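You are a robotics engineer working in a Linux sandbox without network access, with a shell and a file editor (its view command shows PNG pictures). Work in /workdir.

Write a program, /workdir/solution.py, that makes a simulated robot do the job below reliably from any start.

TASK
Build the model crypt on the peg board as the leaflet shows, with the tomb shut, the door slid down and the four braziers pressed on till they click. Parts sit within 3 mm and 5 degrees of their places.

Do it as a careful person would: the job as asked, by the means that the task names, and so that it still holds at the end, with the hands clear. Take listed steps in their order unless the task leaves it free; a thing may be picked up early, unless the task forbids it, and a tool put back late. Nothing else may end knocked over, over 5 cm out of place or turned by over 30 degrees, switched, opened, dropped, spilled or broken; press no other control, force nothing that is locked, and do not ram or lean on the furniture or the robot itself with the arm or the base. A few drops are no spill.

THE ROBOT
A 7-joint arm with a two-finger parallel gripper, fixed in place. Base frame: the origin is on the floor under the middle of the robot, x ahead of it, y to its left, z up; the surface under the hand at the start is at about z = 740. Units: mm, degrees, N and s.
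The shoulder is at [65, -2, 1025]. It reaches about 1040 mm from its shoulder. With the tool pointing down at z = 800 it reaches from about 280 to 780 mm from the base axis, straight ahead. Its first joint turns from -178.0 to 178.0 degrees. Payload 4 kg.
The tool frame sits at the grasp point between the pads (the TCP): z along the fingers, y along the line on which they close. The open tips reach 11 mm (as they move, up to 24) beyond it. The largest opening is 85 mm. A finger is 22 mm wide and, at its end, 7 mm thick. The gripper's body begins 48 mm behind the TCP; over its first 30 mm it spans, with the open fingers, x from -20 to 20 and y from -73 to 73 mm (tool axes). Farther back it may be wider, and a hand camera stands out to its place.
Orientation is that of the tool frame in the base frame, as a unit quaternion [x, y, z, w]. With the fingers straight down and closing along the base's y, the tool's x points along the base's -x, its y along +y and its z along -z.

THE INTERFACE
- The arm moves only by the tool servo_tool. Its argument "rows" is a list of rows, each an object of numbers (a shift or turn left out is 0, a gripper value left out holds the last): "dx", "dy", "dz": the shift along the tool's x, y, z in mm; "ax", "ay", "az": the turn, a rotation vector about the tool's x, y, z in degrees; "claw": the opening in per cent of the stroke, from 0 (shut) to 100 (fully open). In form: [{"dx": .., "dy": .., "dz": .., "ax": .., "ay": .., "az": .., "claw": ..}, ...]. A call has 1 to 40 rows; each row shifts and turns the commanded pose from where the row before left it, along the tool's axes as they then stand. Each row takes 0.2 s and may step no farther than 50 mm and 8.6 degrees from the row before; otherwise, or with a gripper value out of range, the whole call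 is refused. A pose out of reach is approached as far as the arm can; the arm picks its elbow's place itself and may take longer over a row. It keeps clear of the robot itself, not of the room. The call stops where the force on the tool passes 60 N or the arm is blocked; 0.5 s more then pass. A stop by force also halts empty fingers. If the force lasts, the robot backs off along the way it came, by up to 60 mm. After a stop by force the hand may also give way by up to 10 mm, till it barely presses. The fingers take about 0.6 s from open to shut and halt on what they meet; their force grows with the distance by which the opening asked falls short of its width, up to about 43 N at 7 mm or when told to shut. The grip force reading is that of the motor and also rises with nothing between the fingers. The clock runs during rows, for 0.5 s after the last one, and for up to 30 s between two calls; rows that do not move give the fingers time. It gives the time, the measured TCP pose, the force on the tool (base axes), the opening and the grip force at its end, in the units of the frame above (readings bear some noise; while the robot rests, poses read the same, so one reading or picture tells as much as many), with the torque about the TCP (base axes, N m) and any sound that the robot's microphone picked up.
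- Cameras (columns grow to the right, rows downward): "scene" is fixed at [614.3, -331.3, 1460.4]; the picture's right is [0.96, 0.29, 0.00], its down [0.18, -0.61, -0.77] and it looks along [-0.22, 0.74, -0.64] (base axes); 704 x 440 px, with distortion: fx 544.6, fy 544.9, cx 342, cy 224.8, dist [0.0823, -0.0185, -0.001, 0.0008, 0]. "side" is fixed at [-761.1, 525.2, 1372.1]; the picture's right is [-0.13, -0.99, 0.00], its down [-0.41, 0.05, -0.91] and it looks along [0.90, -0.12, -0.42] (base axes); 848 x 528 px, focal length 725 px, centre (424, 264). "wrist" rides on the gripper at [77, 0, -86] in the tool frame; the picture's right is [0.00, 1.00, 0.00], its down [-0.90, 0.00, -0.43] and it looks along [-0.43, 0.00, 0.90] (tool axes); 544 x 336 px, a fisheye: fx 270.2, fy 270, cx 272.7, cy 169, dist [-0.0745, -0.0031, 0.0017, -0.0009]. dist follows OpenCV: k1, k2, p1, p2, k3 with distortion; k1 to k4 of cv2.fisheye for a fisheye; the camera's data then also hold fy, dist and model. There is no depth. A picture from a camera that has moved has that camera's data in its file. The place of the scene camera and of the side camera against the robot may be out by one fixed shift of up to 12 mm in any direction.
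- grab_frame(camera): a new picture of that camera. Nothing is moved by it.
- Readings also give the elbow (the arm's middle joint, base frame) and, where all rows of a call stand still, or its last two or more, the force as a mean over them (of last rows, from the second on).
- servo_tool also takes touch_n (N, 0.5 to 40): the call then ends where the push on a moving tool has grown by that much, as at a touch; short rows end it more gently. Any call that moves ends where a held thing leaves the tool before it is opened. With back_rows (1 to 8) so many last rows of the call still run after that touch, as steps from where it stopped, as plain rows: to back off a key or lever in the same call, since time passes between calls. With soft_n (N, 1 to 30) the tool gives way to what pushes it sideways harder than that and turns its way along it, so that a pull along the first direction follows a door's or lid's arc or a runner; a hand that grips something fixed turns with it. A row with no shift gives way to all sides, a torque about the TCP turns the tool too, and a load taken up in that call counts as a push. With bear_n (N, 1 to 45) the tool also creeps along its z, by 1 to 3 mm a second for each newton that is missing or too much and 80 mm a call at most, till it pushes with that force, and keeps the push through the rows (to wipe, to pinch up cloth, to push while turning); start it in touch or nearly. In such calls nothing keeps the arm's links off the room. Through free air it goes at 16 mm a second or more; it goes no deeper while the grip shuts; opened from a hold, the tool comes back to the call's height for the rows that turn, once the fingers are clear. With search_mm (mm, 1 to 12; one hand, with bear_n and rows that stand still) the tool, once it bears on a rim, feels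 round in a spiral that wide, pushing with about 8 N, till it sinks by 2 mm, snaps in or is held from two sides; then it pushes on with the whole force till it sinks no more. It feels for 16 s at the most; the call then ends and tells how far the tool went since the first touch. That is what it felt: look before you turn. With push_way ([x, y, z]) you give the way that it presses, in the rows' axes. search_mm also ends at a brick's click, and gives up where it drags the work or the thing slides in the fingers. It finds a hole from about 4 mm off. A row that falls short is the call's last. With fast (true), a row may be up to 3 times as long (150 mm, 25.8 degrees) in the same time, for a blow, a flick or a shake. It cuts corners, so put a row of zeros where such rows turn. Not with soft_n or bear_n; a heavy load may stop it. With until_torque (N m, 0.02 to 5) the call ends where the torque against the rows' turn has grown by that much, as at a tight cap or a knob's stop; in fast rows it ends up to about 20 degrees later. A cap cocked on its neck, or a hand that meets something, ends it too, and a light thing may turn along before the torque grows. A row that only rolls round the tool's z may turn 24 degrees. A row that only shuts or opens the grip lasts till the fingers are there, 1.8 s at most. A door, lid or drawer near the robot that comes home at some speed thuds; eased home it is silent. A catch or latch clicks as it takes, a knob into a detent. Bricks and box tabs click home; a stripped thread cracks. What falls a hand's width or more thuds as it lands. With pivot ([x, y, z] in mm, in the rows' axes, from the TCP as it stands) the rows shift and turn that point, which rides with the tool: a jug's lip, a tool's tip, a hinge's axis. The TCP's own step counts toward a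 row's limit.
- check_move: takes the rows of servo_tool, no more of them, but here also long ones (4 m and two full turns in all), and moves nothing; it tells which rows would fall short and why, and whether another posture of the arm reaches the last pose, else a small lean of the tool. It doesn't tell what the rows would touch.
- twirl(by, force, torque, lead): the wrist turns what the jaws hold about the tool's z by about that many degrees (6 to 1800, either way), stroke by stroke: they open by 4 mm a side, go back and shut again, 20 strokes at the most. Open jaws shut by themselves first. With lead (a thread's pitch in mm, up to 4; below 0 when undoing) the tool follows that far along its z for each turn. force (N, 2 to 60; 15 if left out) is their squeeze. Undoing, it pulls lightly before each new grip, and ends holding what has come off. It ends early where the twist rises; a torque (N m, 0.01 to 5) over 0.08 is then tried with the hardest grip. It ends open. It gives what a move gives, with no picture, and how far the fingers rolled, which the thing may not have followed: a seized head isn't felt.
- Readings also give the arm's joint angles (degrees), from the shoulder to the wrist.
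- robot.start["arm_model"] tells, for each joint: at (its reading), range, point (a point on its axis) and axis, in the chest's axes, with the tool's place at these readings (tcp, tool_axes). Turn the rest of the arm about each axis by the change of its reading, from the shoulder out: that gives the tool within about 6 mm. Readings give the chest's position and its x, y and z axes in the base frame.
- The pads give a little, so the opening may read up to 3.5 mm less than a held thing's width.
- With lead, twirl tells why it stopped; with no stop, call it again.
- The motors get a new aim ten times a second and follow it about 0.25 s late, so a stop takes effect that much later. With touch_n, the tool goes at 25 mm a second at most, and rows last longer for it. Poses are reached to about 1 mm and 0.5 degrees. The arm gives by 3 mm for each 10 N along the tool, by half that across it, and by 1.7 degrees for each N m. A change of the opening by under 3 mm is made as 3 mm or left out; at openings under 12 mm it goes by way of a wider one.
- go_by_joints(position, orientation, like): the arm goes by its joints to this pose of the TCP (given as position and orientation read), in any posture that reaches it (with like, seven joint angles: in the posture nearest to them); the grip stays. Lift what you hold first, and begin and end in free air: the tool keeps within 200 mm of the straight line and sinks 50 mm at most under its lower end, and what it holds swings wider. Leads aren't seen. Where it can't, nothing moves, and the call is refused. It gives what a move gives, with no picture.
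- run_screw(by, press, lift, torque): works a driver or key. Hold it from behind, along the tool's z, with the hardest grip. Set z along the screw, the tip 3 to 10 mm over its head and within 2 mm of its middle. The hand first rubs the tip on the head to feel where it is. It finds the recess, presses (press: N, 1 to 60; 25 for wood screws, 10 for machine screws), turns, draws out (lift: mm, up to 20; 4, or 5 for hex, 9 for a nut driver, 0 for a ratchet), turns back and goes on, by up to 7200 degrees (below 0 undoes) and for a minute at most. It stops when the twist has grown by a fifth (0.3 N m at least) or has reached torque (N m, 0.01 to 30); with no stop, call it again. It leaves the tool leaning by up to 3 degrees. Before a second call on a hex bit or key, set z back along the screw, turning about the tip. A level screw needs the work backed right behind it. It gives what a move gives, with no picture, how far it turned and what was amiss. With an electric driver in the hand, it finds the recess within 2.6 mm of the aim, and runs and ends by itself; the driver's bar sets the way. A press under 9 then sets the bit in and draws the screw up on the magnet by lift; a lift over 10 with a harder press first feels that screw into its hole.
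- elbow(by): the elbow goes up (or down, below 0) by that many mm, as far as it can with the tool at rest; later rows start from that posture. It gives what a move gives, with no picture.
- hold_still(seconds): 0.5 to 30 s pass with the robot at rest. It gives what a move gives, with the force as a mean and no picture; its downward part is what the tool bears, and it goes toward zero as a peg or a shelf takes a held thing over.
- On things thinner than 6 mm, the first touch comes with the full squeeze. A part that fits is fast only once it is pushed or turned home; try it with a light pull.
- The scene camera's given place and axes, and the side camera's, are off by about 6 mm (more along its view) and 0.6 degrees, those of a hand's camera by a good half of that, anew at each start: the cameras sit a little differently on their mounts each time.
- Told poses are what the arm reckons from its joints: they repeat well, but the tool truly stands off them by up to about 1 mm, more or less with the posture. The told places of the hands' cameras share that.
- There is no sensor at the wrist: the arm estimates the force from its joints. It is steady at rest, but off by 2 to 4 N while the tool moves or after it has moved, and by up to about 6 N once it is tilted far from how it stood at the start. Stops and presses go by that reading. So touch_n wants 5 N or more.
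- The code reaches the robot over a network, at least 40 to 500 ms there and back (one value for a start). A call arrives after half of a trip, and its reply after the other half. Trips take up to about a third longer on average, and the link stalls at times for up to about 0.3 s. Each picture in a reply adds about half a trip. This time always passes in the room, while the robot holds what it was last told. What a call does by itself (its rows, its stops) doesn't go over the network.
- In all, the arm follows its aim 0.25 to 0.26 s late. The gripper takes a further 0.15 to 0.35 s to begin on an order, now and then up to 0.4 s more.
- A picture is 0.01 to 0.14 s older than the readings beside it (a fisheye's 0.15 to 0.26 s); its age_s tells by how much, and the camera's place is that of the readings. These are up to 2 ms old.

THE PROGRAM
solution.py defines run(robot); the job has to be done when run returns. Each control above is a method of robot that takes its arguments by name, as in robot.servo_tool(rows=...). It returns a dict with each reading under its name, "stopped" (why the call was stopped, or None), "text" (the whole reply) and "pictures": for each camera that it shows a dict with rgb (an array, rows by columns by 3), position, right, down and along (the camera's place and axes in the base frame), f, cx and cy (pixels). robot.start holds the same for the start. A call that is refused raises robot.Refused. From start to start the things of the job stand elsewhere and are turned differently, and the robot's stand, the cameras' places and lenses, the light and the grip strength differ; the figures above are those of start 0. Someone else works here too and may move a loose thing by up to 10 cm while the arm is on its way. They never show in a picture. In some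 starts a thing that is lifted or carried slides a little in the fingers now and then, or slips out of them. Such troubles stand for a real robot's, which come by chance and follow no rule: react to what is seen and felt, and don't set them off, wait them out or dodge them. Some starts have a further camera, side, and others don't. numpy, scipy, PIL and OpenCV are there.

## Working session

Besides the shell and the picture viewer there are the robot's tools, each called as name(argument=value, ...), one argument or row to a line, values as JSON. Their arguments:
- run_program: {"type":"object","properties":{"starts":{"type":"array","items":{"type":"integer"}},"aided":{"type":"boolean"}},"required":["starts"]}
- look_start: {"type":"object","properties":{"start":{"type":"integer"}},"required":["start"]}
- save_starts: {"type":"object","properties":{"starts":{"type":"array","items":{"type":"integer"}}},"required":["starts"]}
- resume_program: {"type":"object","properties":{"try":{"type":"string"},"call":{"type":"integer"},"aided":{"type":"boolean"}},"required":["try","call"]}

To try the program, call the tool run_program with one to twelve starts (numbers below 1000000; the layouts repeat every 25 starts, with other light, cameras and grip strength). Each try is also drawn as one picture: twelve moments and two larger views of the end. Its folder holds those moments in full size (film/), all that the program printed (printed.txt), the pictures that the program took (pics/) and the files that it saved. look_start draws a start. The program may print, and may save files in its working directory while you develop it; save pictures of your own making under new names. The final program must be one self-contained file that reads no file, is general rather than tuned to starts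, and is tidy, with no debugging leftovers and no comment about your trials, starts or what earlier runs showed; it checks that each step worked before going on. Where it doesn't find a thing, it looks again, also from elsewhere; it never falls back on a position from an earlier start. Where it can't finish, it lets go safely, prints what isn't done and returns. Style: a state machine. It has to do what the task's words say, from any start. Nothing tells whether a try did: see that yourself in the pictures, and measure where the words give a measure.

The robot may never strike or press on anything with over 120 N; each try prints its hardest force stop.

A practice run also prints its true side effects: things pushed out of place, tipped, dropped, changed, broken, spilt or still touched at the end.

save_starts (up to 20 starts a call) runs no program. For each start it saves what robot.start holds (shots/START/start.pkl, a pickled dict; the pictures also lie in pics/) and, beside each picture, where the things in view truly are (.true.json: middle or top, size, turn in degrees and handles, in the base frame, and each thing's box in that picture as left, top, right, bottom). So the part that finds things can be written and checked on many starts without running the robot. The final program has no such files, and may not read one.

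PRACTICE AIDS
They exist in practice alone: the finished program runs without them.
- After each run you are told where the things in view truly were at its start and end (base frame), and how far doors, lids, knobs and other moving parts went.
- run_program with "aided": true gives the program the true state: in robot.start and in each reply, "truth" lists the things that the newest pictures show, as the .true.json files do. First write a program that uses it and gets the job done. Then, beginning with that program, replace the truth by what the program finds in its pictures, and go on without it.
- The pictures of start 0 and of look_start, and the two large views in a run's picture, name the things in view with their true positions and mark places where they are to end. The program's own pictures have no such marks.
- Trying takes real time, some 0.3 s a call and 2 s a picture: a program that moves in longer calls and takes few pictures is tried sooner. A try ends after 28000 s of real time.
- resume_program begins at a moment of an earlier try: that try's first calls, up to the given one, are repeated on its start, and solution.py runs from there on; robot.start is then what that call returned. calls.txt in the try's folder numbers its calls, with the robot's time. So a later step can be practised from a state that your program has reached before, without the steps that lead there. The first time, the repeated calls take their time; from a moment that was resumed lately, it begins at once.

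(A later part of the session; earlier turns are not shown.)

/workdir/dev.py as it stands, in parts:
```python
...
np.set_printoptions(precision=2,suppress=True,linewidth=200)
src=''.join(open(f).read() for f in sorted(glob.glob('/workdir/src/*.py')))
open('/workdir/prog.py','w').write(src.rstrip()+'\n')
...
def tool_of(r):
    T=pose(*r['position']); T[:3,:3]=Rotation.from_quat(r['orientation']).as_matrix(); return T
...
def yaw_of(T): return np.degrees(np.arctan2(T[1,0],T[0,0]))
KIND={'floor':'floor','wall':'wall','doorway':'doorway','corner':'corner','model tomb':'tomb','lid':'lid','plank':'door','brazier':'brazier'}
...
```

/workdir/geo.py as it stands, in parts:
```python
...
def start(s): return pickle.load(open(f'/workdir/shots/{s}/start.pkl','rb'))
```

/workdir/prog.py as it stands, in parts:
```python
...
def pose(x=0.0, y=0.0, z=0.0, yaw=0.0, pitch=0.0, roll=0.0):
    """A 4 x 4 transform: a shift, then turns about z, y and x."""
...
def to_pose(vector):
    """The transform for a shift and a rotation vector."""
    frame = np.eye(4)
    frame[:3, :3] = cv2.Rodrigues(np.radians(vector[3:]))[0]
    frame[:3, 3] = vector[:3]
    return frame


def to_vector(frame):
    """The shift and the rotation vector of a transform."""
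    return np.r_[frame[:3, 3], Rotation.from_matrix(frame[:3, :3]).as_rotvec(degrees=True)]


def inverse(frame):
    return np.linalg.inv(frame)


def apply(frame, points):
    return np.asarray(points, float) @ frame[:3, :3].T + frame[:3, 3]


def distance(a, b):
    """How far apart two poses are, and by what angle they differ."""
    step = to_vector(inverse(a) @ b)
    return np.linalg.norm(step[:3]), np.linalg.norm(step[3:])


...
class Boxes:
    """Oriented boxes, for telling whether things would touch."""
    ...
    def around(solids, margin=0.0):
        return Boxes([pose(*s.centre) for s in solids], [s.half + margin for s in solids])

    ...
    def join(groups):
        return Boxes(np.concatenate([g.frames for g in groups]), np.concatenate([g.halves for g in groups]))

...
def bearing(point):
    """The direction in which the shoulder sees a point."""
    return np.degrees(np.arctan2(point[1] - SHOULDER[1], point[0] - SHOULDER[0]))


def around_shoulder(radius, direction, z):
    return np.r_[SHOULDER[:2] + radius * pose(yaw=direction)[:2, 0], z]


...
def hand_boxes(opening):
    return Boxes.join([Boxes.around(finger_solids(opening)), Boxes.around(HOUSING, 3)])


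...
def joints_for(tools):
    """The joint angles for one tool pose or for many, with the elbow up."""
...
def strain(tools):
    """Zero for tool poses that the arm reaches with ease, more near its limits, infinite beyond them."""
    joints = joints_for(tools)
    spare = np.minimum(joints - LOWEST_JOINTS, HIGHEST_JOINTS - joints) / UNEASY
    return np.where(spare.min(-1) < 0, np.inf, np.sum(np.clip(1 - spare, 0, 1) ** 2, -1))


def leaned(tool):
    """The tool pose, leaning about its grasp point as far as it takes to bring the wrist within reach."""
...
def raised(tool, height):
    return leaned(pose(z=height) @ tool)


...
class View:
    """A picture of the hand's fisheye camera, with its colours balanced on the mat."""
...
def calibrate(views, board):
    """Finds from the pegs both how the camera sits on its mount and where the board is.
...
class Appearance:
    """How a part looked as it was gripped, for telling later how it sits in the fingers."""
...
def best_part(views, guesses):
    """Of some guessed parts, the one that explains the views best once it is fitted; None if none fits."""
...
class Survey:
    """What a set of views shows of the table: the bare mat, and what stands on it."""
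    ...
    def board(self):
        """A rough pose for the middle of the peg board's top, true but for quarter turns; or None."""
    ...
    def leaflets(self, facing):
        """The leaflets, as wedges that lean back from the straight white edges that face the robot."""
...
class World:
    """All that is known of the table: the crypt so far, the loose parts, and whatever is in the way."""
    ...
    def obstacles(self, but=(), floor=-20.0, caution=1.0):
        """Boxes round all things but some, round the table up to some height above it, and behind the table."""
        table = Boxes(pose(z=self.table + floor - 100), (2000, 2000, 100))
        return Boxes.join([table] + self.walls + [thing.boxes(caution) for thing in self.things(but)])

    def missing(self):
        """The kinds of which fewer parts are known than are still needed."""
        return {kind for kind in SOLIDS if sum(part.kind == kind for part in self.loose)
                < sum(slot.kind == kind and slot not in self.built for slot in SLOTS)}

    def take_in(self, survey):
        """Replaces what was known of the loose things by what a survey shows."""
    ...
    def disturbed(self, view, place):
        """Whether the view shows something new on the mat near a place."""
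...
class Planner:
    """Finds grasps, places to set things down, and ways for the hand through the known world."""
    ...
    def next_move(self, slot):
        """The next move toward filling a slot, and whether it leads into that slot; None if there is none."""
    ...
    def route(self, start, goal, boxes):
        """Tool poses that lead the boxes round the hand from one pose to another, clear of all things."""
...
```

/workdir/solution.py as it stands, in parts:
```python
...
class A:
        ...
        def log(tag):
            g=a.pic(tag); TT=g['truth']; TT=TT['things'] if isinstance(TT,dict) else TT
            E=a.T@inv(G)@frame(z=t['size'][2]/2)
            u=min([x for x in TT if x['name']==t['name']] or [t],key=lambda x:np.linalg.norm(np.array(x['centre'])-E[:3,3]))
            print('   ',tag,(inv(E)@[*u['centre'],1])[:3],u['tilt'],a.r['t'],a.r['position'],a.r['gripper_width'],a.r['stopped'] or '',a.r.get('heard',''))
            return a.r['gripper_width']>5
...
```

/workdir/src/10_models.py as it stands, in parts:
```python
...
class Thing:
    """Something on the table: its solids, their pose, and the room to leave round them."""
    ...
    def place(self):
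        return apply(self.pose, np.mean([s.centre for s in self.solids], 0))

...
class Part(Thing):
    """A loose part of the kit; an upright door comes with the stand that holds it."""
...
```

```bash
cd /workdir && cat > src/60_arm.py <<'EOF'
# ---------------------------------------------------------------- moving

GUARD = 10.0    # the push at which a move near things ends


class Blocked(Exception):
    """The hand met something where the way should be free, or can't get there."""


class Dropped(Exception):
    """The part has left the fingers."""


def line(start, goal, step):
    """Poses a row apart on the straight way to the goal."""
    shift, turn = goal[:3, 3] - start[:3, 3], to_vector(inverse(start) @ goal)[3:]
    rows = int(max(np.linalg.norm(shift) / step, np.linalg.norm(turn) / 8.3)) + 1
    return [pose(*shift * k / rows) @ start @ to_pose(np.r_[0, 0, 0, turn * k / rows]) for k in range(1, rows + 1)]


class Arm:
    """The robot's controls, in terms of tool poses."""

    def __init__(self, robot):
        self.robot, self.reading = robot, robot.start
        self.correction = np.eye(4)    # of the camera on its mount
        self.load = None               # the width of what the fingers hold
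        self.clicked = False

    @property
    def tool(self):
        frame = pose(*self.reading['position'])
        frame[:3, :3] = Rotation.from_quat(self.reading['orientation']).as_matrix()
        return frame

    @property
    def opening(self):
        return self.reading['gripper_width']

    def take(self, reading):
        self.reading = reading
        self.clicked |= any(sound in str(reading.get('heard')) for sound in ('snap', 'click'))
        if self.load and self.opening < self.load / 2:
            self.load = None
            raise Dropped()

    def look(self):
        self.take(self.robot.grab_frame(camera='wrist'))
        return View(self.reading['pictures']['wrist'], self.tool, round(self.opening), self.correction)

    def follow(self, stations, step=48.0, opening=None, **options):
        """Leads the tool through the stations; tells whether nothing stopped it."""
        way = [self.tool]
        for station in stations:
            way += line(way[-1], station, step)
        rows = [dict(zip(('dx', 'dy', 'dz', 'ax', 'ay', 'az'), map(float, to_vector(inverse(a) @ b))))
                for a, b in zip(way, way[1:])] + [{'dx': 0.0}, {'dx': 0.0}]
        if opening is not None:
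            rows[0]['claw'] = 100 * min(opening / FULLY_OPEN, 1.0)
        for first in range(0, len(rows), 40):
            self.take(self.robot.servo_tool(rows=rows[first:first + 40], **options))
            if self.reading['stopped']:
                return False
        return True

    def travel(self, stations, **options):
        """Leads the tool through free air."""
        if not self.follow(stations, **options):
            raise Blocked()

    def settle(self, goal):
        """Takes the tool the last bit of the way to a pose."""
        for _ in range(3):
            if max(distance(self.tool, goal)) < 0.3:
                return
            self.travel([goal], step=5, touch_n=GUARD)
        if max(distance(self.tool, goal)) > 1.5:
            raise Blocked()

    def take_posture(self, goal):
        """Goes by the joints to a pose high above the table, in the posture that the planner reckons with."""
        joints = np.insert(joints_for(goal), 2, 0)
        self.take(self.robot.go_by_joints(position=goal[:3, 3].tolist(), like=joints.tolist(),
                                          orientation=Rotation.from_matrix(goal[:3, :3]).as_quat().tolist()))

    def set_fingers(self, opening):
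        self.load = None
        self.follow([], opening=opening)

    def grip(self, width):
        """Shuts the fingers; tells whether they hold something of that width."""
        self.set_fingers(0)
        self.load = width if abs(self.opening - width) < 3 else None
        return self.load is not None

    def feel_down(self, depth, force, step=1.5):
        """Lowers the tool till it meets that force, by the depth at most; tells whether it met it."""
        return not self.follow([pose(z=-depth) @ self.tool], step, touch_n=force)

    def feel_round(self, reach, force):
        """Bears down and circles till the part sinks, then pushes it home."""
        self.follow([], bear_n=force, search_mm=reach, push_way=(-self.tool[2, :3]).tolist())


EOF
cat > src/70_job.py <<'EOF'
# ---------------------------------------------------------------- the job

TABLE = 740.0
# The camera's stations for a survey: its distance from the shoulder, its outward lean, and its bearings.
SURVEY_RINGS = ((400, 0, (82, 56, 30, 4)), (650, 8, (-2, 19, 40, 61, 82)))
SURVEY_HEIGHT = 415.0
CALIBRATION_TURNS = ((0, 30), (70, 10), (120, 0), (0, 0), (-70, 10), (-120, 0))    # the hand's roll and lean
MOST_SURVEYS, MOST_TRIES = 12, 8

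# How a part goes in: the height from which it must go straight down, how far it keeps from its
# neighbours above that, the height below which it is home, and the push that takes it there.
Fitting = namedtuple('Fitting', 'entry aside home force')
FITTINGS = {'floor': Fitting(9, 0, 2.5, 12), 'wall': Fitting(9, 3, 2.5, 12), 'corner': Fitting(9, 3.5, 2.5, 12),
            'doorway': Fitting(16, 0, 2.5, 15), 'tomb': Fitting(8, 0, 2.2, 10), 'lid': Fitting(7, 0, 1.8, 10),
            'door': Fitting(44, 0, 2.5, 12), 'brazier': Fitting(11, 0, 3.5, 20)}

State = enum.Enum('State', 'FIND_BOARD SURVEY CHOOSE APPROACH GRIP CARRY INSERT SET_DOWN RELEASE RECOVER '
                           'INSPECT FINISH DONE')


def looking(eye, lean):
    """The tool pose that puts the camera at eye, looking down and outward."""
    return pose(*eye, yaw=bearing(eye), pitch=-lean) @ pose(roll=180) @ inverse(CAMERA)


class Builder:
    """The state machine. Each state is a method that does one step and returns the next state."""

    def __init__(self, robot):
        self.arm, self.world = Arm(robot), World(TABLE)
        self.planner = Planner(self.world)
        self.random = np.random.default_rng(0)
        self.surveys, self.tries = 0, Counter()
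        self.slot = self.move = self.seat = None    # the slot in work, the move for it, its pose on the board
        self.hold = self.appearance = None          # the tool in the frame of the held part, and that part's looks

    def run(self):
        state = State.FIND_BOARD
        while state is not State.DONE:
            try:
                state = getattr(self, state.name.lower())()
            except (Blocked, Dropped):
                state = State.RECOVER

    # ------------------------------------------------------------ helpers

    def held_pose(self):
        return self.arm.tool @ inverse(self.hold)

    def go_to(self, goal):
        """Takes the hand, and what it holds, to a pose above the things on the table."""
        if self.arm.load:
            load = Boxes.around(SOLIDS[self.move.part.kind]).at(inverse(self.hold))
            boxes, opening = Boxes.join([hand_boxes(self.arm.load), load]), None
        else:
            boxes, opening = hand_boxes(FULLY_OPEN), FULLY_OPEN
        self.arm.travel(self.planner.route(self.arm.tool, goal, boxes), opening=opening)
        if max(distance(self.arm.tool, goal)) > 8:
            raise Blocked()

    def rise_from(self, tool):
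        self.arm.travel([raised(tool, 25)], step=12)
        self.arm.travel([raised(tool, height) for height in (45, 70, RISE)])

    def come_down(self, tool, height, opening=None):
        """Lowers the hand with care to some height above a tool pose."""
        stations = [raised(tool, over) for over in (70, 45, 25) if over > height] + [raised(tool, height)]
        self.arm.travel(stations, step=5, opening=opening, touch_n=GUARD)

    def tour(self):
        """Pictures of the whole table, each time from somewhat other places."""
        views = []
        for radius, lean, bearings in SURVEY_RINGS:
            outward, sideways = self.random.uniform(-1, 1, 2) * (40, 10) * bool(self.surveys)
            for direction in bearings:
                eye = around_shoulder(radius + outward, direction + sideways, self.world.table + SURVEY_HEIGHT)
                goal = leaned(looking(eye, lean))
                if not views and not self.surveys:
                    self.arm.take_posture(goal)
                self.go_to(goal)
                views.append(self.arm.look())
        self.surveys += 1
        return views

    # ------------------------------------------------------------ states

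    def find_board(self):
        """Finds the peg board, calibrates the camera on its pegs, and makes a first survey."""
        if self.surveys >= MOST_SURVEYS:
            return State.FINISH
        views = self.tour()
        survey = Survey(views, self.world.table)
        rough = survey.board()
        if rough is None:
            return State.FIND_BOARD
        facing = bearing(rough[:3, 3])
        self.world.leaflets = survey.leaflets(facing)
        for roll, lean in CALIBRATION_TURNS:
            for back in range(0, 200, 15):
                goal = leaned(pose(*rough[:3, 3], yaw=facing, pitch=-lean) @ pose(-back / 2, yaw=roll, roll=180)
                              @ pose(35, 0, -145 - back))
                if np.isfinite(strain(goal)) and hand_boxes(FULLY_OPEN).at(goal).gap(self.world.obstacles(), 20) > 15:
                    self.go_to(goal)
                    views.append(self.arm.look())
                    break
        found = calibrate(views, rough)
        if found is None:
            return State.FIND_BOARD
        self.arm.correction, self.world.board = found
        self.world.table = self.world.board[2, 3] - BOARD_HEIGHT
        self.world.take_in(Survey(views, self.world.table))
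        return State.CHOOSE

    def survey(self):
        """Looks at the whole table anew."""
        if self.surveys >= MOST_SURVEYS:
            return State.FINISH
        survey = Survey(self.tour(), self.world.table)
        self.world.take_in(survey)
        return State.CHOOSE

    def choose(self):
        """Plans the next move for the first slot that is still empty."""
        self.slot = next((slot for slot in SLOTS if slot not in self.world.built), None)
        if self.slot is None:
            return State.INSPECT
        if self.tries[self.slot] >= MOST_TRIES:
            return State.FINISH
        self.move, direct = self.planner.next_move(self.slot)
        if self.move is None:
            return State.SURVEY
        self.tries[self.slot] += 1
        self.seat = inverse(self.world.board) @ self.move.target if direct else None
        return State.APPROACH

    def approach(self):
        """Goes over the part and makes sure of where it lies now."""
        part = self.move.part
        self.go_to(raised(part.pose @ self.move.grasp.entry, RISE))
        view = self.arm.look()
        seen = best_part([view], [part])
        if seen is None:
            return State.SURVEY
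        shift, turn = distance(part.pose, seen.pose)
        part.pose = seen.pose
        if self.world.disturbed(view, part.place):
            return State.SURVEY
        return State.GRIP if shift < 5 and turn < 10 else State.CHOOSE

    def grip(self):
        """Pinches the part, and notes how it sits in the fingers."""
        part, grasp = self.move.part, self.move.grasp
        tool = part.pose @ grasp.entry
        self.come_down(tool, 0, grasp.opening)
        self.arm.settle(tool)
        if not self.arm.grip(grasp.width):
            self.arm.set_fingers(grasp.opening)
            self.rise_from(tool)
            return State.SURVEY
        self.world.loose.remove(part)
        if part.in_stand:
            self.world.clutter.append(Thing(STAND, part.pose, part.margin))
        self.hold = grasp.pose
        view = self.arm.look()
        self.appearance = Appearance(view, SOLIDS[part.kind], self.held_pose())
        self.rise_from(tool)
        return State.CARRY

    def carry(self):
        """Takes the part over its place, and checks on the way there both the part and the place."""
        target = self.move.target if self.seat is None else self.world.board @ self.seat
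        self.go_to(raised(target @ self.hold, RISE))
        self.arm.look()
        return State.SET_DOWN if self.seat is None else State.INSERT

    def insert(self):
        """Lowers the part into its slot by feel."""
        arm, slot, fitting = self.arm, self.slot, FITTINGS[self.slot.kind]
        seat = self.world.board @ self.seat

        def height():
            return self.held_pose()[2, 3] - seat[2, 3]

        aside = self.world.board @ pose(*np.sign([slot.x, slot.y]) * fitting.aside) @ self.seat
        self.come_down(aside @ self.hold, fitting.entry)
        arm.settle(pose(z=fitting.entry) @ seat @ self.hold)
        arm.clicked = False
        arm.feel_down(fitting.entry + 8, 7)
        if height() > fitting.home:
            arm.feel_round(4, fitting.force)
        if height() < fitting.home and slot.kind == 'brazier' and not arm.clicked:
            arm.feel_down(16, fitting.force)
        arm.look()
        if height() < fitting.home:
            self.world.built[slot] = self.seat
            return State.RELEASE
        self.tries[slot] += 1
        self.rise_from(seat @ self.hold)
        return State.CARRY if self.tries[slot] < MOST_TRIES else State.FINISH

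    def set_down(self):
        """Puts the part down on the mat."""
        self.come_down(self.move.target @ self.hold, 8)
        self.arm.feel_down(20, 6)
        self.world.loose.append(Part(self.move.part.kind, self.move.target))
        return State.RELEASE

    def release(self):
        """Lets go of the part, and checks from above that it has stayed."""
        self.arm.set_fingers(self.move.grasp.width + 2 * PLAY)
        self.arm.look()
        self.rise_from(self.arm.tool)
        self.arm.set_fingers(FULLY_OPEN)
        self.arm.look()
        return State.CHOOSE

    def recover(self):
        """Backs away upward after a move that went wrong."""
        self.arm.follow([raised(self.arm.tool, 60)], step=10)
        return State.FINISH if self.arm.load else State.SURVEY

    def inspect(self):
        """Looks the finished crypt over."""
        return State.FINISH

    def finish(self):
        """Leaves the hand empty and clear of the table, and tells what isn't done."""
        self.go_to(looking(around_shoulder(400, bearing(self.arm.tool[:3, 3]), self.world.table + SURVEY_HEIGHT), 0))
        left = Counter(slot.kind for slot in SLOTS if slot not in self.world.built)
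        print('Not in place: ' + ', '.join(f'{count} x {kind}' for kind, count in left.items()) if left
              else 'The crypt is built.')
        return State.DONE


def run(robot):
    Builder(robot).run()
EOF
cat > tail.py <<'EOF'


# ======================= DEV TAIL =======================
import pickle, time, traceback, copy
np.set_printoptions(precision=2, suppress=True, linewidth=200)
_LOG = []; _TXT = []; _B = [None]; _STATE = ['']
def _say(*a):
    _TXT.append(' '.join(str(x) for x in a))
class _Robot:
    def __init__(s, robot): s._r = robot; s.start = robot.start; s.Refused = robot.Refused; s.n = 0
    def __getattr__(s, name):
        f = getattr(s._r, name)
        def g(**kw):
            b = _B[0]; s.n += 1
            r = f(**kw)
            rec = dict(n=s.n, state=_STATE[0], call=name, kw={k: v for k, v in kw.items() if k != 'rows'}, nrows=len(kw.get('rows', ())), r={k: v for k, v in r.items() if k not in ('text', 'pictures')})
            if name == 'grab_frame':
                rec.update(pic=r['pictures'][kw['camera']], corr=b.arm.correction.copy(), board=copy.copy(b.world.board), hold=copy.copy(b.hold), load=b.arm.load, slot=b.slot and tuple(b.slot), seat=b.seat, table=b.world.table,
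                           kind=b.move and b.move.part.kind, part=b.move and b.move.part.pose.copy(), grasp=b.move and tuple(b.move.grasp), target=b.move and b.move.target, built=[(tuple(k), v) for k, v in b.world.built.items()])
            _LOG.append(rec)
            if name != 'grab_frame' and (r['stopped'] or r.get('heard') or _STATE[0] in ('insert',)):
                e = ''
                if b.arm.load and b.seat is not None:
                    T = pose(*r['position']); T[:3, :3] = Rotation.from_quat(r['orientation']).as_matrix()
                    D = inverse(b.world.board @ b.seat) @ T @ inverse(b.hold); e = to_vector(D).round(1)
                _say('     ', s.n, rec['kw'].keys() - {'push_way', 'position', 'orientation', 'like'} or '', e, 'F', np.round(r.get('mean force', r['contact_force']), 0), 'w', r['gripper_width'], (r['stopped'] or '')[:70], r.get('heard', ''))
            return r
        return g
def _wrap(name):
    f = getattr(Builder, name)
    def g(self):
        _STATE[0] = name; t = time.process_time()
        try:
            out = f(self)
        except Exception as e:
            _say(self.arm.robot.n, name, 'RAISED', type(e).__name__, [f'{x.name}:{x.lineno}' for x in traceback.extract_tb(e.__traceback__)][1:], e); raise
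        x = ''
        if name == 'choose' and self.move and self.slot:
            T = self.move.part.pose @ self.move.grasp.entry
            x = f"{self.slot[:3]} {self.move.part.kind} {'direct' if self.seat is not None else 'STAGE'} cost {self.move.cost:.1f} w {self.move.grasp.width} tilt {np.degrees(np.arccos(-T[2, 2])):.0f} at {self.move.part.place.round()}"
        if name in ('survey', 'find_board') and self.world.board is not None:
            x = f"board {self.world.board[:3, 3]} {np.degrees(np.arctan2(self.world.board[1, 0], self.world.board[0, 0])):.2f} loose {len(self.world.loose)} missing {self.world.missing()}"
            _LOG.append(dict(state=name, call='world', world=dict(table=self.world.table, board=self.world.board.copy(), loose=[(p.kind, p.pose.copy(), p.quality) for p in self.world.loose], bare=np.packbits(self.world.bare), other=[([s.corners for s in t.solids], t.pose, t.margin) for t in self.world.leaflets + self.world.clutter], nleaf=len(self.world.leaflets))))
        _say(self.arm.robot.n, f"t{self.arm.reading['t']:.0f}", name, '->', out.name, f'({time.process_time() - t:.1f}s)', 'j3 %.0f' % self.arm.reading['joint angles'][2], x)
        return out
    setattr(Builder, name, g)
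for _s in State:
    if _s is not State.DONE: _wrap(_s.name.lower())
def _spy(owner, name, show):
    f = getattr(owner, name) if owner else globals()[name]
    def g(*a, **k):
        out = f(*a, **k); t = show(out, *a, **k)
        if t: _say('      ~', name, t)
        return out
    setattr(owner, name, g) if owner else globals().__setitem__(name, g)
exec(SPIES) if 'SPIES' in globals() else None
def run(robot):
    b = _B[0] = Builder(_Robot(robot))
    try:
        b.run()
    except Exception:
        print(traceback.format_exc()[-600:])
    finally:
        open('log.txt', 'w').write('\n'.join(_TXT) + '\n'); pickle.dump(_LOG, open('log.pkl', 'wb'))
        print('t', b.arm.reading['t'], 'surveys', b.surveys, 'tries', sum(b.tries.values()))
EOF
cat > spies.py <<'EOF'
_spy(None, 'best_part', lambda o, v, g: _STATE[0] not in ('survey', 'find_board') and (f'{o.kind} q {o.quality:.2f} moved {np.round(distance(g[0].pose, o.pose), 1)}' if o else 'none'))
_spy(World, 'disturbed', lambda o, *a: o and 'True')
EOF
cat > build.py <<'EOF'
import glob, sys
src=''.join(open(f).read() for f in sorted(glob.glob('/workdir/src/*.py'))).rstrip()+'\n'
if 'final' not in sys.argv:
    src+=open('/workdir/tail.py').read().replace("exec(SPIES) if 'SPIES' in globals() else None",open('/workdir/spies.py').read())
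open('/workdir/solution.py','w').write(src)
EOF
python build.py && python -c "import solution"
```

```text
(no output)
```

run_program(
  starts=[0],
  aided=true,
)

```text
start 0: the program crashed; ended at 8 s after 3 calls; force stops 0; side effects: none; picture: runs/012_start0/film.png
truly, at the start (base frame, mm): peg board middle [381.0, 348.0, 752.0], turned -43.0 degrees; pegged floor tile middle [527.0, 243.0, 749.0], turned -75.0 degrees; crypt wall tile middle [87.0, 423.0, 771.0], turned -117.0 degrees; crypt wall tile middle [236.0, 643.0, 771.0], turned -154.0 degrees; crypt wall tile middle [648.0, 158.0, 771.0], turned -112.0 degrees; grooved doorway tile middle [638.0, 303.0, 766.0], turned 28.0 degrees; crypt corner tile middle [172.0, 350.0, 777.0], turned 82.0 degrees; crypt corner tile middle [774.0, 309.0, 777.0], turned -62.0 degrees; crypt corner tile middle [399.0, 104.0, 777.0], turned 99.0 degrees; crypt corner tile middle [266.0, 543.0, 777.0], turned -102.0 degrees; model tomb middle [292.0, 458.0, 749.0], turned -14.0 degrees; tomb lid middle [484.0, 131.0, 746.0], turned -73.0 degrees; model plank door middle [205.0, 442.0, 769.0], turned -65.0 degrees; model brazier middle [414.0, 499.0, 749.0], turned 117.0 degrees; model brazier middle [320.0, 170.0, 749.0], turned 96.0 degrees; model brazier middle [226.0, 262.0, 749.0], turned 116.0 degrees
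truly, at the end (base frame, mm): peg board middle [381.0, 348.0, 752.0], turned -43.0 degrees; pegged floor tile middle [527.0, 243.0, 749.0], turned -75.0 degrees; crypt wall tile middle [87.0, 423.0, 771.0], turned -117.0 degrees; crypt wall tile middle [236.0, 643.0, 771.0], turned -154.0 degrees; crypt wall tile middle [648.0, 158.0, 771.0], turned -112.0 degrees; grooved doorway tile middle [638.0, 303.0, 766.0], turned 28.0 degrees; crypt corner tile middle [172.0, 350.0, 777.0], turned 82.0 degrees; crypt corner tile middle [774.0, 309.0, 777.0], turned -62.0 degrees; crypt corner tile middle [399.0, 104.0, 777.0], turned 99.0 degrees; crypt corner tile middle [266.0, 543.0, 777.0], turned -102.0 degrees; model tomb middle [292.0, 458.0, 749.0], turned -14.0 degrees; tomb lid middle [484.0, 131.0, 746.0], turned -73.0 degrees; model plank door middle [205.0, 442.0, 769.0], turned -65.0 degrees; model brazier middle [414.0, 499.0, 749.0], turned 117.0 degrees; model brazier middle [320.0, 170.0, 749.0], turned 96.0 degrees; model brazier middle [226.0, 262.0, 749.0], turned 116.0 degrees
me.lower())()
  File "solution.py", line 1518, in g
    out = f(self)
  File "solution.py", line 1339, in find_board
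    views = self.tour()
  File "solution.py", line 1329, in tour
    views.append(self.arm.look())
                 ~~~~~~~~~~~~~^^
  File "solution.py", line 1193, in look
    return View(self.reading['pictures']['wrist'], self.tool, round(self.opening), self.correction)
                                                   ^^^^^^^^^
  File "solution.py", line 1176, in tool
    frame = pose(*self.reading['position'])
                  ~~~~~~~~~~~~^^^^^^^^^^^^
KeyError: 'position'

Traceback (most recent call last):
  File "solution.py", line 1551, in run
    print('t', b.arm.reading['t'], 'surveys', b.surveys, 'tries', sum(b.tries.values()))
               ~~~~~~~~~~~~~^^^^^
KeyError: 't'
```

```bash
cd /workdir && python - <<'EOF'
s=open('/workdir/src/60_arm.py').read()
s=s.replace('''        self.take(self.robot.grab_frame(camera='wrist'))
        return View(self.reading['pictures']['wrist'], self.tool, round(self.opening), self.correction)
''','''        picture = self.robot.grab_frame(camera='wrist')['pictures']['wrist']
        return View(picture, self.tool, round(self.opening), self.correction)
''')
open('/workdir/src/60_arm.py','w').write(s)
s=open('/workdir/tail.py').read()
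s=s.replace("rec.update(pic=","rec.update(reading={k: v for k, v in b.arm.reading.items() if k not in ('text', 'pictures', 'truth')}, pic=")
open('/workdir/tail.py','w').write(s)
EOF
python build.py; wc -l src/* | tail -12
```

```text
  164 src/00_head.py
  102 src/10_models.py
  101 src/15_hand.py
  167 src/20_view.py
   52 src/30_board.py
   48 src/35_track.py
  234 src/40_survey.py
   56 src/45_world.py
  220 src/50_plan.py
  104 src/60_arm.py
  236 src/70_job.py
 1484 total
```

run_program(
  starts=[0],
  aided=true,
)

```text
start 0: the program ran to its end; ended at 991 s after 491 calls; force stops 0; side effects: none; picture: runs/013_start0/film.png
truly, at the start (base frame, mm): peg board middle [381.0, 348.0, 752.0], turned -43.0 degrees; pegged floor tile middle [527.0, 243.0, 749.0], turned -75.0 degrees; crypt wall tile middle [87.0, 423.0, 771.0], turned -117.0 degrees; crypt wall tile middle [236.0, 643.0, 771.0], turned -154.0 degrees; crypt wall tile middle [648.0, 158.0, 771.0], turned -112.0 degrees; grooved doorway tile middle [638.0, 303.0, 766.0], turned 28.0 degrees; crypt corner tile middle [172.0, 350.0, 777.0], turned 82.0 degrees; crypt corner tile middle [774.0, 309.0, 777.0], turned -62.0 degrees; crypt corner tile middle [399.0, 104.0, 777.0], turned 99.0 degrees; crypt corner tile middle [266.0, 543.0, 777.0], turned -102.0 degrees; model tomb middle [292.0, 458.0, 749.0], turned -14.0 degrees; tomb lid middle [484.0, 131.0, 746.0], turned -73.0 degrees; model plank door middle [205.0, 442.0, 769.0], turned -65.0 degrees; model brazier middle [414.0, 499.0, 749.0], turned 117.0 degrees; model brazier middle [320.0, 170.0, 749.0], turned 96.0 degrees; model brazier middle [226.0, 262.0, 749.0], turned 116.0 degrees
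truly, at the end (base frame, mm): peg board middle [381.0, 348.0, 752.0], turned -43.0 degrees; pegged floor tile middle [385.0, 352.0, 763.0], turned -43.0 degrees; crypt wall tile middle [421.0, 390.0, 785.0], turned -43.0 degrees; crypt wall tile middle [423.0, 317.0, 785.0], turned -134.0 degrees; crypt wall tile middle [348.0, 388.0, 785.0], turned 46.0 degrees; grooved doorway tile middle [349.0, 315.0, 780.0], turned 136.0 degrees; crypt corner tile middle [387.0, 279.0, 791.0], turned 136.0 degrees; crypt corner tile middle [458.0, 354.0, 791.0], turned -135.0 degrees; crypt corner tile middle [312.0, 350.0, 791.0], turned 46.0 degrees; crypt corner tile middle [383.0, 426.0, 791.0], turned -42.0 degrees; model tomb middle [386.0, 353.0, 776.0], turned -43.0 degrees; tomb lid middle [385.0, 353.0, 788.0], turned -43.0 degrees; model plank door middle [335.0, 301.0, 792.0], turned -44.0 degrees; model brazier middle [382.0, 450.0, 836.0], turned 177.0 degrees; model brazier middle [482.0, 355.0, 836.0], turned -61.0 degrees; model brazier middle [387.0, 256.0, 836.0], turned -46.0 degrees
The crypt is built.
t 990.5 surveys 1 tries 20
```

```bash
cd /workdir; cut -c1-190 runs/013_start0/log.txt | sed 's/the force on the tool changed by/dF/; s/stopped in row/row/' | awk 'NR<=60 || NR>=200' | head -170
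```

```text
29 t51 find_board -> CHOOSE (32.4s) j3 57 board [384.87 352.12 753.03] -43.40 loose 16 missing set()
29 t51 choose -> APPROACH (0.5s) j3 57 ('floor', 0, 0) floor direct cost 4.8 w 50.8 tilt 0 at [526. 243. 747.]
      ~ best_part floor q 0.63 moved [0.4 0.1]
31 t85 approach -> GRIP (0.2s) j3 8 
39 t102 grip -> CARRY (0.1s) j3 8 
41 t104 carry -> INSERT (0.1s) j3 -2 
      42 {'touch_n'} [ 0.4  0.5  8.4  0.1 -0.1  0.1] F [0. 1. 0.] w 50.8  
      43 {'touch_n'} [-0.2 -0.3  9.3 -0.2  0.2 -0.4] F [ 1.  1. -0.] w 50.8  
      44 {'touch_n'} [ 0.2  0.1  8.9  0.1 -0.1  0.1] F [ 1.  1. -0.] w 50.8  
      45 {'touch_n'} [-0.1  0.1 -0.6  0.1 -0.1  0.2] F [0. 2. 1.] w 50.8 row 11: dF as much as was ask 
46 t115 insert -> RELEASE (0.1s) j3 -1 
52 t122 release -> CHOOSE (0.1s) j3 -3 
52 t122 choose -> APPROACH (0.2s) j3 -3 ('tomb', 0, 0) tomb direct cost 0.9 w 24 tilt 0 at [292. 457. 748.]
      ~ best_part tomb q 0.46 moved [0.4 0.5]
54 t126 approach -> GRIP (0.2s) j3 13 
62 t142 grip -> CARRY (0.1s) j3 14 
64 t144 carry -> INSERT (0.1s) j3 22 
      65 {'touch_n'} [ 0.6 -0.1  7.5 -0.1 -0.2 -0.1] F [1. 1. 0.] w 24.0  
      66 {'touch_n'} [-0.2  0.2  8.8 -0.1 -0.2 -0.1] F [1. 1. 0.] w 24.0  
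      67 {'touch_n'} [ 0.5 -0.4  7.3  0.1  0.3 -0.1] F [2. 1. 0.] w 24.0  
      68 {'touch_n'} [-0.2 -0.1  8.7 -0.2 -0.2 -0.1] F [1. 1. 1.] w 24.0  
      69 {'touch_n'} [-0.   0.3 -0.7 -0.1 -0.2 -0.1] F [1. 2. 2.] w 24.0 row 10: dF as much as was ask 
70 t156 insert -> RELEASE (0.1s) j3 19 
76 t164 release -> CHOOSE (0.1s) j3 21 
76 t164 choose -> APPROACH (0.5s) j3 21 ('lid', 0, 0) lid direct cost 2.4 w 26 tilt 0 at [484. 131. 746.]
      ~ best_part lid q 0.53 moved [0.9 0.2]
78 t168 approach -> GRIP (0.2s) j3 29 
86 t183 grip -> CARRY (0.1s) j3 30 
88 t186 carry -> INSERT (0.1s) j3 22 
      89 {'touch_n'} [-0.2  0.   7.6  0.   0.1  0.3] F [1. 0. 3.] w 26.0  
      90 {'touch_n'} [-0.2 -0.3  6.4  0.2  0.1 -0.2] F [1. 0. 2.] w 26.0  
      91 {'touch_n'} [ 0.5  0.2  7.2 -0.1 -0.3 -0.2] F [ 1. -0.  1.] w 26.0  
      92 {'touch_n'} [-0.   0.5  7.1  0.2  0.2  0.3] F [ 1. -0.  1.] w 26.0  
      93 {'touch_n'} [-0.8  0.3  0.2  0.2  0.1  0.3] F [2. 0. 3.] w 26.0 row 9: dF as much as was aske 
94 t198 insert -> RELEASE (0.1s) j3 19 
100 t206 release -> CHOOSE (0.1s) j3 21 
100 t206 choose -> APPROACH (0.1s) j3 21 ('wall', 0, 51.8) wall direct cost 0.0 w 11 tilt 0 at [ 92. 419. 755.]
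      ~ best_part wall q 0.67 moved [0.7 0.5]
102 t209 approach -> GRIP (0.2s) j3 16 
110 t225 grip -> CARRY (0.1s) j3 16 
112 t228 carry -> INSERT (0.1s) j3 -0 
      113 {'touch_n'} [ 0.1  3.5  8.6  0.3 -0.  -0. ] F [2. 1. 1.] w 10.8  
      114 {'touch_n'} [-0.5 -0.6  9.4 -0.4 -0.2  0.4] F [ 1.  2. -0.] w 10.8  
      115 {'touch_n'} [ 0.4  0.8  9.   0.2  0.2 -0.1] F [ 1.  2. -1.] w 10.8  
      116 {'touch_n'} [-0.1 -0.7  9.4  0.1  0.  -0.1] F [ 1.  2. -2.] w 10.8  
      117 {'touch_n'} [-0.1  0.2 -0.9  0.   0.  -0.1] F [0. 1. 1.] w 10.8 row 11: dF as much as was ask 
118 t241 insert -> RELEASE (0.1s) j3 -1 
124 t248 release -> CHOOSE (0.1s) j3 -2 
124 t248 choose -> APPROACH (0.1s) j3 -2 ('wall', -51.8, 0) wall direct cost 0.0 w 11 tilt 0 at [654. 155. 755.]
      ~ best_part wall q 0.54 moved [0.1 0.5]
126 t257 approach -> GRIP (0.3s) j3 53 
134 t273 grip -> CARRY (0.1s) j3 52 
136 t278 carry -> INSERT (0.2s) j3 19 
      137 {'touch_n'} [-0.5  2.9  8.3 -0.   0.3  0.1] F [0. 2. 0.] w 10.8  
      138 {'touch_n'} [-0.3 -0.   9.3 -0.2 -0.2  0.1] F [ 0.  2. -1.] w 10.8  
      139 {'touch_n'} [-0.3  0.   8.8 -0.   0.3  0.1] F [ 0.  1. -1.] w 10.8  
      140 {'touch_n'} [ 0.3  0.1 -0.1 -0.1  0.2  0.1] F [1. 1. 3.] w 10.8 row 9: dF as much as was aske 
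141 t289 insert -> RELEASE (0.1s) j3 17 
147 t297 release -> CHOOSE (0.1s) j3 19 
147 t297 choose -> APPROACH (0.0s) j3 19 ('wall', 51.8, 0) wall direct cost 0.0 w 11 tilt 0 at [238. 637. 755.]
      437 {'touch_n'} [-0.2 -0.4 10.8  0.1 -0.  -0.1] F [2. 0. 4.] w 18.0  
      438 {'touch_n'} [-0.1  0.2 11.2  0.1 -0.2 -0.1] F [1. 1. 3.] w 18.0  
      439 {'touch_n'} [-0.1 -0.   8.1  0.  -0.3 -0. ] F [2. 1. 3.] w 18.0 row 6: dF as much as was aske 
      440 {'bear_n', 'search_mm'} [ 2.6  0.6  1.4 -0.7 -0.9  0.2] F [ 2. -0. 10.] w 18.0 row 2: it sank and bears again, or is held from two sides;  snap
441 t884 insert -> RELEASE (0.1s) j3 4 
447 t892 release -> CHOOSE (0.1s) j3 7 
447 t892 choose -> APPROACH (0.8s) j3 7 ('brazier', 69.19999999999999, 69.19999999999999) brazier STAGE cost 1.7 w 18 tilt 8 at [319. 167. 748.]
      ~ best_part brazier q 0.63 moved [0.3 3. ]
449 t899 approach -> GRIP (0.2s) j3 -16 
457 t914 grip -> CARRY (0.1s) j3 -16 
459 t920 carry -> SET_DOWN (0.2s) j3 18 
      461 {'touch_n'}  F [ 2. -0.  2.] w 18.0 row 10: dF as much as was ask 
461 t929 set_down -> RELEASE (0.0s) j3 16 
467 t936 release -> CHOOSE (0.1s) j3 20 
467 t936 choose -> APPROACH (0.4s) j3 20 ('brazier', 69.19999999999999, 69.19999999999999) brazier direct cost 7.7 w 18 tilt 45 at [522. 130. 748.]
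      ~ best_part brazier q 0.52 moved [4.  0.2]
469 t940 approach -> GRIP (0.2s) j3 47 
475 t954 grip -> CARRY (0.1s) j3 48 
477 t958 carry -> INSERT (0.2s) j3 16 
      478 {'touch_n'} [-0.3  0.5 11.6  0.   0.2  0.1] F [ 2. -1.  2.] w 18.0  
      479 {'touch_n'} [-0.4 -0.4 10.6  0.   0.2  0.1] F [ 1. -2.  2.] w 18.0  
      480 {'touch_n'} [-0.4  0.3 12.   0.1  0.2 -0.4] F [ 1. -2.  1.] w 18.0  
      481 {'touch_n'} [ 0.5 -0.4 10.8  0.1 -0.3  0.2] F [ 0. -2.  2.] w 18.0  
      482 {'touch_n'} [ 0.9 -0.9  7.9 -0.  -0.3  0.1] F [ 1. -1.  3.] w 18.0 row 7: dF as much as was aske 
      483 {'bear_n', 'search_mm'} [ 0.9 -0.5  1.3 -0.5 -3.4 -0.9] F [ 2. -0.  9.] w 18.0 row 2: it sank and bears again, or is held from two sides;  snap
484 t978 insert -> RELEASE (0.1s) j3 11 
490 t986 release -> CHOOSE (0.1s) j3 13 
490 t986 choose -> INSPECT (0.0s) j3 13 
490 t986 inspect -> FINISH (0.0s) j3 13 
491 t990 finish -> DONE (0.1s) j3 3 
```

View /workdir/runs/013_start0/film.png

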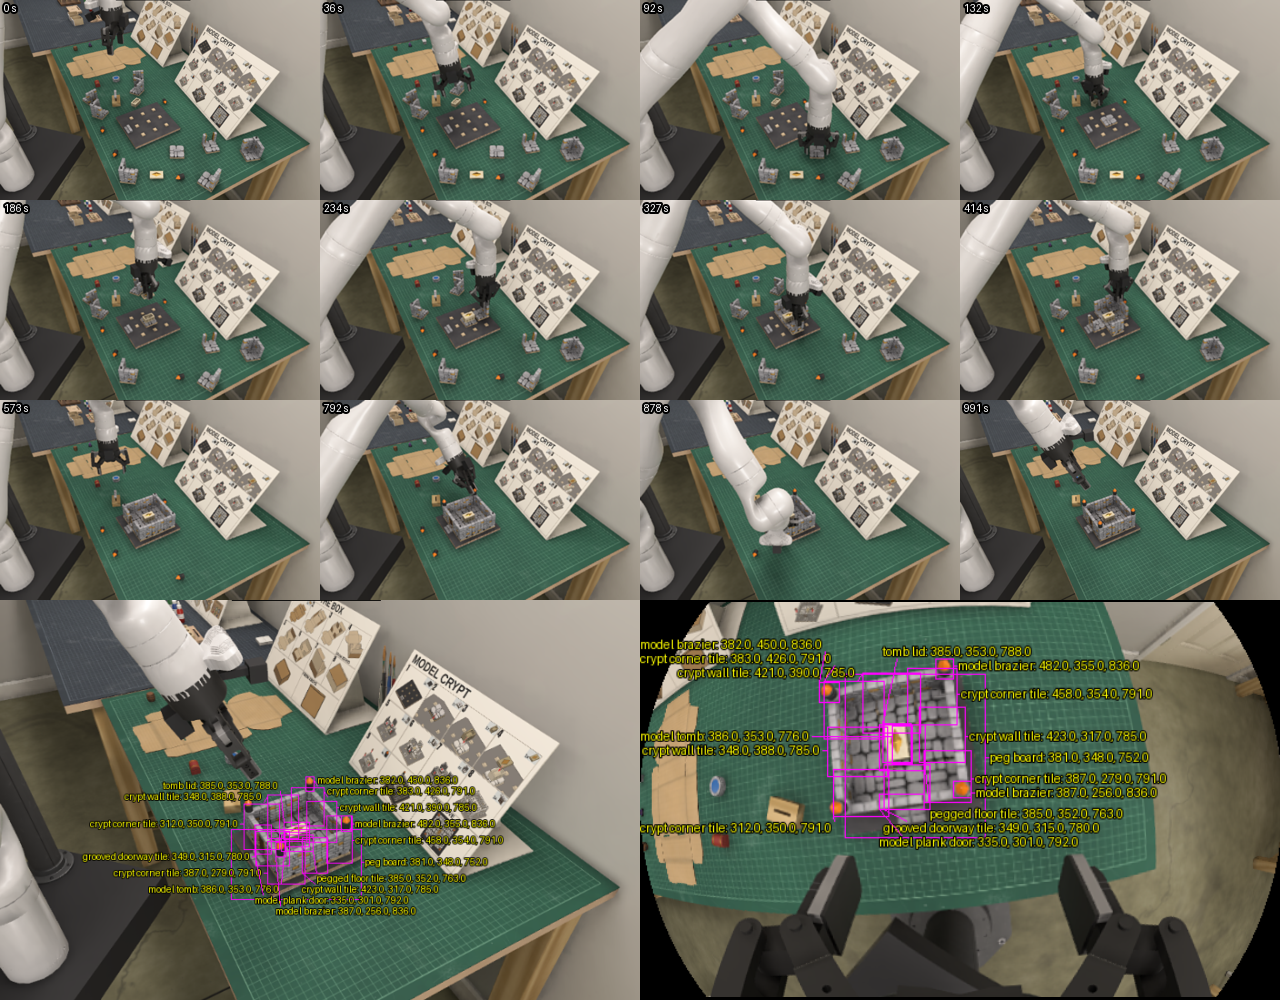

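```bash
cd /workdir
cat > ana.py <<'EOF'
from dev import *
import os
def load(run): return pickle.load(open(f'/workdir/runs/{run}/log.pkl','rb'))
def view_of(e): return View(e['pic'],tool_of(e['reading']),round(e['reading']['gripper_width']),e['corr'])
def pics(L,state=None): return [e for e in L if e['call']=='grab_frame' and (state is None or e['state']==state)]
def truth_of(e):
    T=e['r'].get('truth') or []
    return T['things'] if isinstance(T,dict) else T
def kind_of(t):
    k=[v for n,v in KIND.items() if n in t['name']]; return k[0] if k else None
MID={'floor':9,'wall':31.5,'doorway':26.5,'corner':37,'tomb':9,'lid':6.5,'door':25,'brazier':14.5}
def true_offset(e,frame):
    """true centre of the part of e's kind, in the given believed frame, less the nominal; tilt, yaw difference"""
    c=apply(frame,[0,0,MID[e['kind']]]); T=[t for t in truth_of(e) if kind_of(t)==e['kind']]
    if not T: return None
    t=min(T,key=lambda t:np.linalg.norm(t['centre']-c))
    return np.r_[t['centre']-c,t['tilt']-np.degrees(np.arccos(np.clip(frame[2,2],-1,1))),(t['yaw']-yaw_of(frame)+90)%180-90]
def held(e): return tool_of(e['reading'])@inverse(e['hold'])
EOF
grep -E "row|choose|RAISED" runs/013_start0/log.txt | sed 's/the force on the tool changed by as much as.*/touch/; s/stopped in row/row/; s/it sank and bears again.*two sides/sank/; s/t[0-9]* choose -> APPROACH//' | cut -c1-130 | awk 'NR>10'
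python - <<'EOF'
from ana import *
L=load('013_start0')
for e in pics(L):
    if e['state'] in('grip','carry') : print(e['state'][:2],e['kind'][:4],true_offset(e,held(e)).round(1) if true_offset(e,held(e)) is not None else None,end='\n' if e['state']=='carry' else '   ')
EOF
```

```text
147  (0.0s) j3 19 ('wall', 51.8, 0) wall direct cost 0.0 w 11 tilt 0 at [238. 637. 755.]
      162 {'touch_n'} [-0.4 -0.2  0.1  0.1 -0.   0.1] F [2. 2. 1.] w 10.8 row 10: touch
169  (0.1s) j3 19 ('doorway', 0, -51.8) doorway direct cost 0.0 w 50 tilt 0 at [631. 314. 762.]
      186 {'touch_n'} [ 0.1  0.4  1.3 -0.   0.  -0.2] F [0. 0. 1.] w 50.8 row 13: touch
193  (1.5s) j3 20 ('corner', -51.8, 51.8) corner direct cost 1.3 w 11 tilt 0 at [276. 550. 771.]
      210 {'touch_n'} [-0.4 -0.3  0.  -0.1  0.3 -0. ] F [0. 1. 3.] w 10.8 row 10: touch
217  (1.3s) j3 -5 ('corner', -51.8, -51.8) corner direct cost 1.1 w 11 tilt 0 at [391.  93. 771.]
      234 {'touch_n'} [ 0.2  0.5  0.8 -0.1  0.2 -0.1] F [ 1. -0.  2.] w 10.8 row 7: touch
241  (0.3s) j3 39 ('corner', 51.8, -51.8) corner direct cost 1.1 w 11 tilt 0 at [162. 342. 771.]
      258 {'touch_n'} [ 0.   0.6  4.9  0.1  0.  -0. ] F [1. 1. 2.] w 10.8 row 7: touch
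      259 {'bear_n', 'search_mm'} [ 1.3  0.1  1.  -0.8  0.8 -0. ] F [0. 1. 7.] w 10.8 row 2: sank;  
266  (0.9s) j3 -3 ('corner', 51.8, 51.8) corner direct cost 7.1 w 11 tilt 23 at [777. 321. 771.]
      283 {'touch_n'} [-0.1 -0.3  0.7  0.3  0.   0.1] F [3. 0. 2.] w 10.8 row 10: touch
290  (0.6s) j3 53 ('door', 0, -71.69999999999999) door direct cost 1.8 w 11 tilt 0 at [204. 442. 767.]
      307 {'touch_n'} [-1.2  0.1  0.1 -0.2  0.2 -0. ] F [2. 1. 2.] w 10.8 row 33: touch
314  (2.7s) j3 -2 ('brazier', -69.19999999999999, -69.19999999999999) brazier STAGE cost 0.0 w 18 tilt 0 at [557. 141. 748.]
      328 {'touch_n'}  F [2. 2. 3.] w 18.0 row 10: touch
334  (0.3s) j3 24 ('brazier', -69.19999999999999, -69.19999999999999) brazier direct cost 8.2 w 18 tilt 30 at [286. 502. 748.]
      351 {'touch_n'} [ 0.4 -0.1  7.9 -0.1 -0.3 -0.1] F [1. 1. 1.] w 18.0 row 6: touch
      352 {'bear_n', 'search_mm'} [ 0.  -1.4  1.5 -0.2 -1.4  0.2] F [1. 1. 9.] w 18.0 row 2: sank;  snap
359  (1.9s) j3 -16 ('brazier', -69.19999999999999, 69.19999999999999) brazier STAGE cost 1.1 w 18 tilt 8 at [414. 498. 748.]
      373 {'touch_n'}  F [2. 1. 3.] w 18.0 row 10: touch
379  (0.7s) j3 13 ('brazier', -69.19999999999999, 69.19999999999999) brazier direct cost 7.3 w 18 tilt 52 at [522. 130. 748.]
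      396 {'touch_n'} [ 0.1 -0.   1.9  0.3 -0.2 -0.2] F [ 3. -0.  2.] w 18.0 row 11: touch
      397 {'touch_n'} [ 0.2  0.7  0.8  0.1 -0.7 -0.6] F [ 4. -2.  2.] w 18.0 row 11: touch
404  (1.9s) j3 -30 ('brazier', 69.19999999999999, -69.19999999999999) brazier STAGE cost 1.5 w 18 tilt 8 at [226. 260. 748.]
      418 {'touch_n'}  F [3. 1. 1.] w 18.5 row 10: touch
424  (0.8s) j3 -6 ('brazier', 69.19999999999999, -69.19999999999999) brazier direct cost 7.2 w 18 tilt 45 at [286. 502. 748.]
      439 {'touch_n'} [-0.1 -0.   8.1  0.  -0.3 -0. ] F [2. 1. 3.] w 18.0 row 6: touch
      440 {'bear_n', 'search_mm'} [ 2.6  0.6  1.4 -0.7 -0.9  0.2] F [ 2. -0. 10.] w 18.0 row 2: sank;  snap
447  (0.8s) j3 7 ('brazier', 69.19999999999999, 69.19999999999999) brazier STAGE cost 1.7 w 18 tilt 8 at [319. 167. 748.]
      461 {'touch_n'}  F [ 2. -0.  2.] w 18.0 row 10: touch
467  (0.4s) j3 20 ('brazier', 69.19999999999999, 69.19999999999999) brazier direct cost 7.7 w 18 tilt 45 at [522. 130. 748.]
      482 {'touch_n'} [ 0.9 -0.9  7.9 -0.  -0.3  0.1] F [ 1. -1.  3.] w 18.0 row 7: touch
      483 {'bear_n', 'search_mm'} [ 0.9 -0.5  1.3 -0.5 -3.4 -0.9] F [ 2. -0.  9.] w 18.0 row 2: sank;  snap
490 t986 choose -> INSPECT (0.0s) j3 13 
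gr floo [ 1.1 -0.1  1.7 -0.2 -0.4]   ca floo [ 1.1 -0.1  1.3  0.8  0.2]
gr tomb [ 0.9  0.1  1.7 -0.5  0.5]   ca tomb [ 0.2 -0.2  1.6 -0.1  0.1]
gr lid [ 1.  -0.5  1.8  1.5  0.2]   ca lid [ 1.   0.4  1.3  0.9 -0.5]
gr wall [ 0.5  1.7  1.7  0.7 -0.2]   ca wall [ 0.1  0.7  1.5 -0.3 -0.6]
gr wall [ 1.   0.6  1.7 -0.4 -0.2]   ca wall [-0.5 -0.4  0.9  0.6  0.3]
gr wall [ 0.3 -0.3  1.6  0.6  0.2]   ca wall [-0.1 -0.7  0.9 -0.2 -0.7]
gr door [ 0.8 -0.2  0.8 -0.2  0.6]   ca door [ 0.1  0.1 -0.4  0.7  0.6]
gr corn [ 0.6  0.2  0.8 -0.3  0.2]   ca corn [ 0.2  0.2  0.8 -0.4 -0.5]
gr corn [ 0.6  0.3  0.2 -0.4 -0.2]   ca corn [ 0.8 -0.2 -0.2 -0.3 -0.1]
gr corn [ 0.1  0.   0.7 -0.4 -0.2]   ca corn [0.8 0.1 0.9 0.7 0.4]
gr corn [ 1.  -0.2  1.1 -0.3 -0.1]   ca corn [0.5 0.  0.3 0.8 0.3]
gr door [0.3 0.9 1.1 0.9 0.3]   ca door [ 0.1  0.5  0.9 -0.4  0.4]
gr braz [-236.7   28.3    1.1    0.2   55.8]   ca braz [127.   -3.4 -99.6  -0.1  89.1]
gr braz [124.1  -0.    1.2  -0.2  84.1]   ca braz [ -60.9  -87.8 -184.6   83.7  -65.5]
gr braz [-0.5  3.5  1.9  0.4 37.8]   ca braz [ 0.5 -3.8  1.3  0.9 40.8]
gr braz [ 0.7 -0.   2.1 -0.5 63.2]   ca braz [-0.5  0.4  0.6  1.  11.5]
gr braz [-0.2  2.8  0.9  0.   1.1]   ca braz [ 2.9  0.8  1.5  1.  -1.9]
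gr braz [ 0.9 -0.1  1.9 -1.1 77.6]   ca braz [ 0.7 -0.4  0.6  0.8 27.2]
gr braz [ 0.5  4.   1.7 -0.1 37.2]   ca braz [ 2.6 -3.2  1.6  0.4 32.5]
gr braz [ 0.3 -0.3  2.2  0.2 66.9]   ca braz [ 1.2 -2.1  0.1  0.6 12.3]
```

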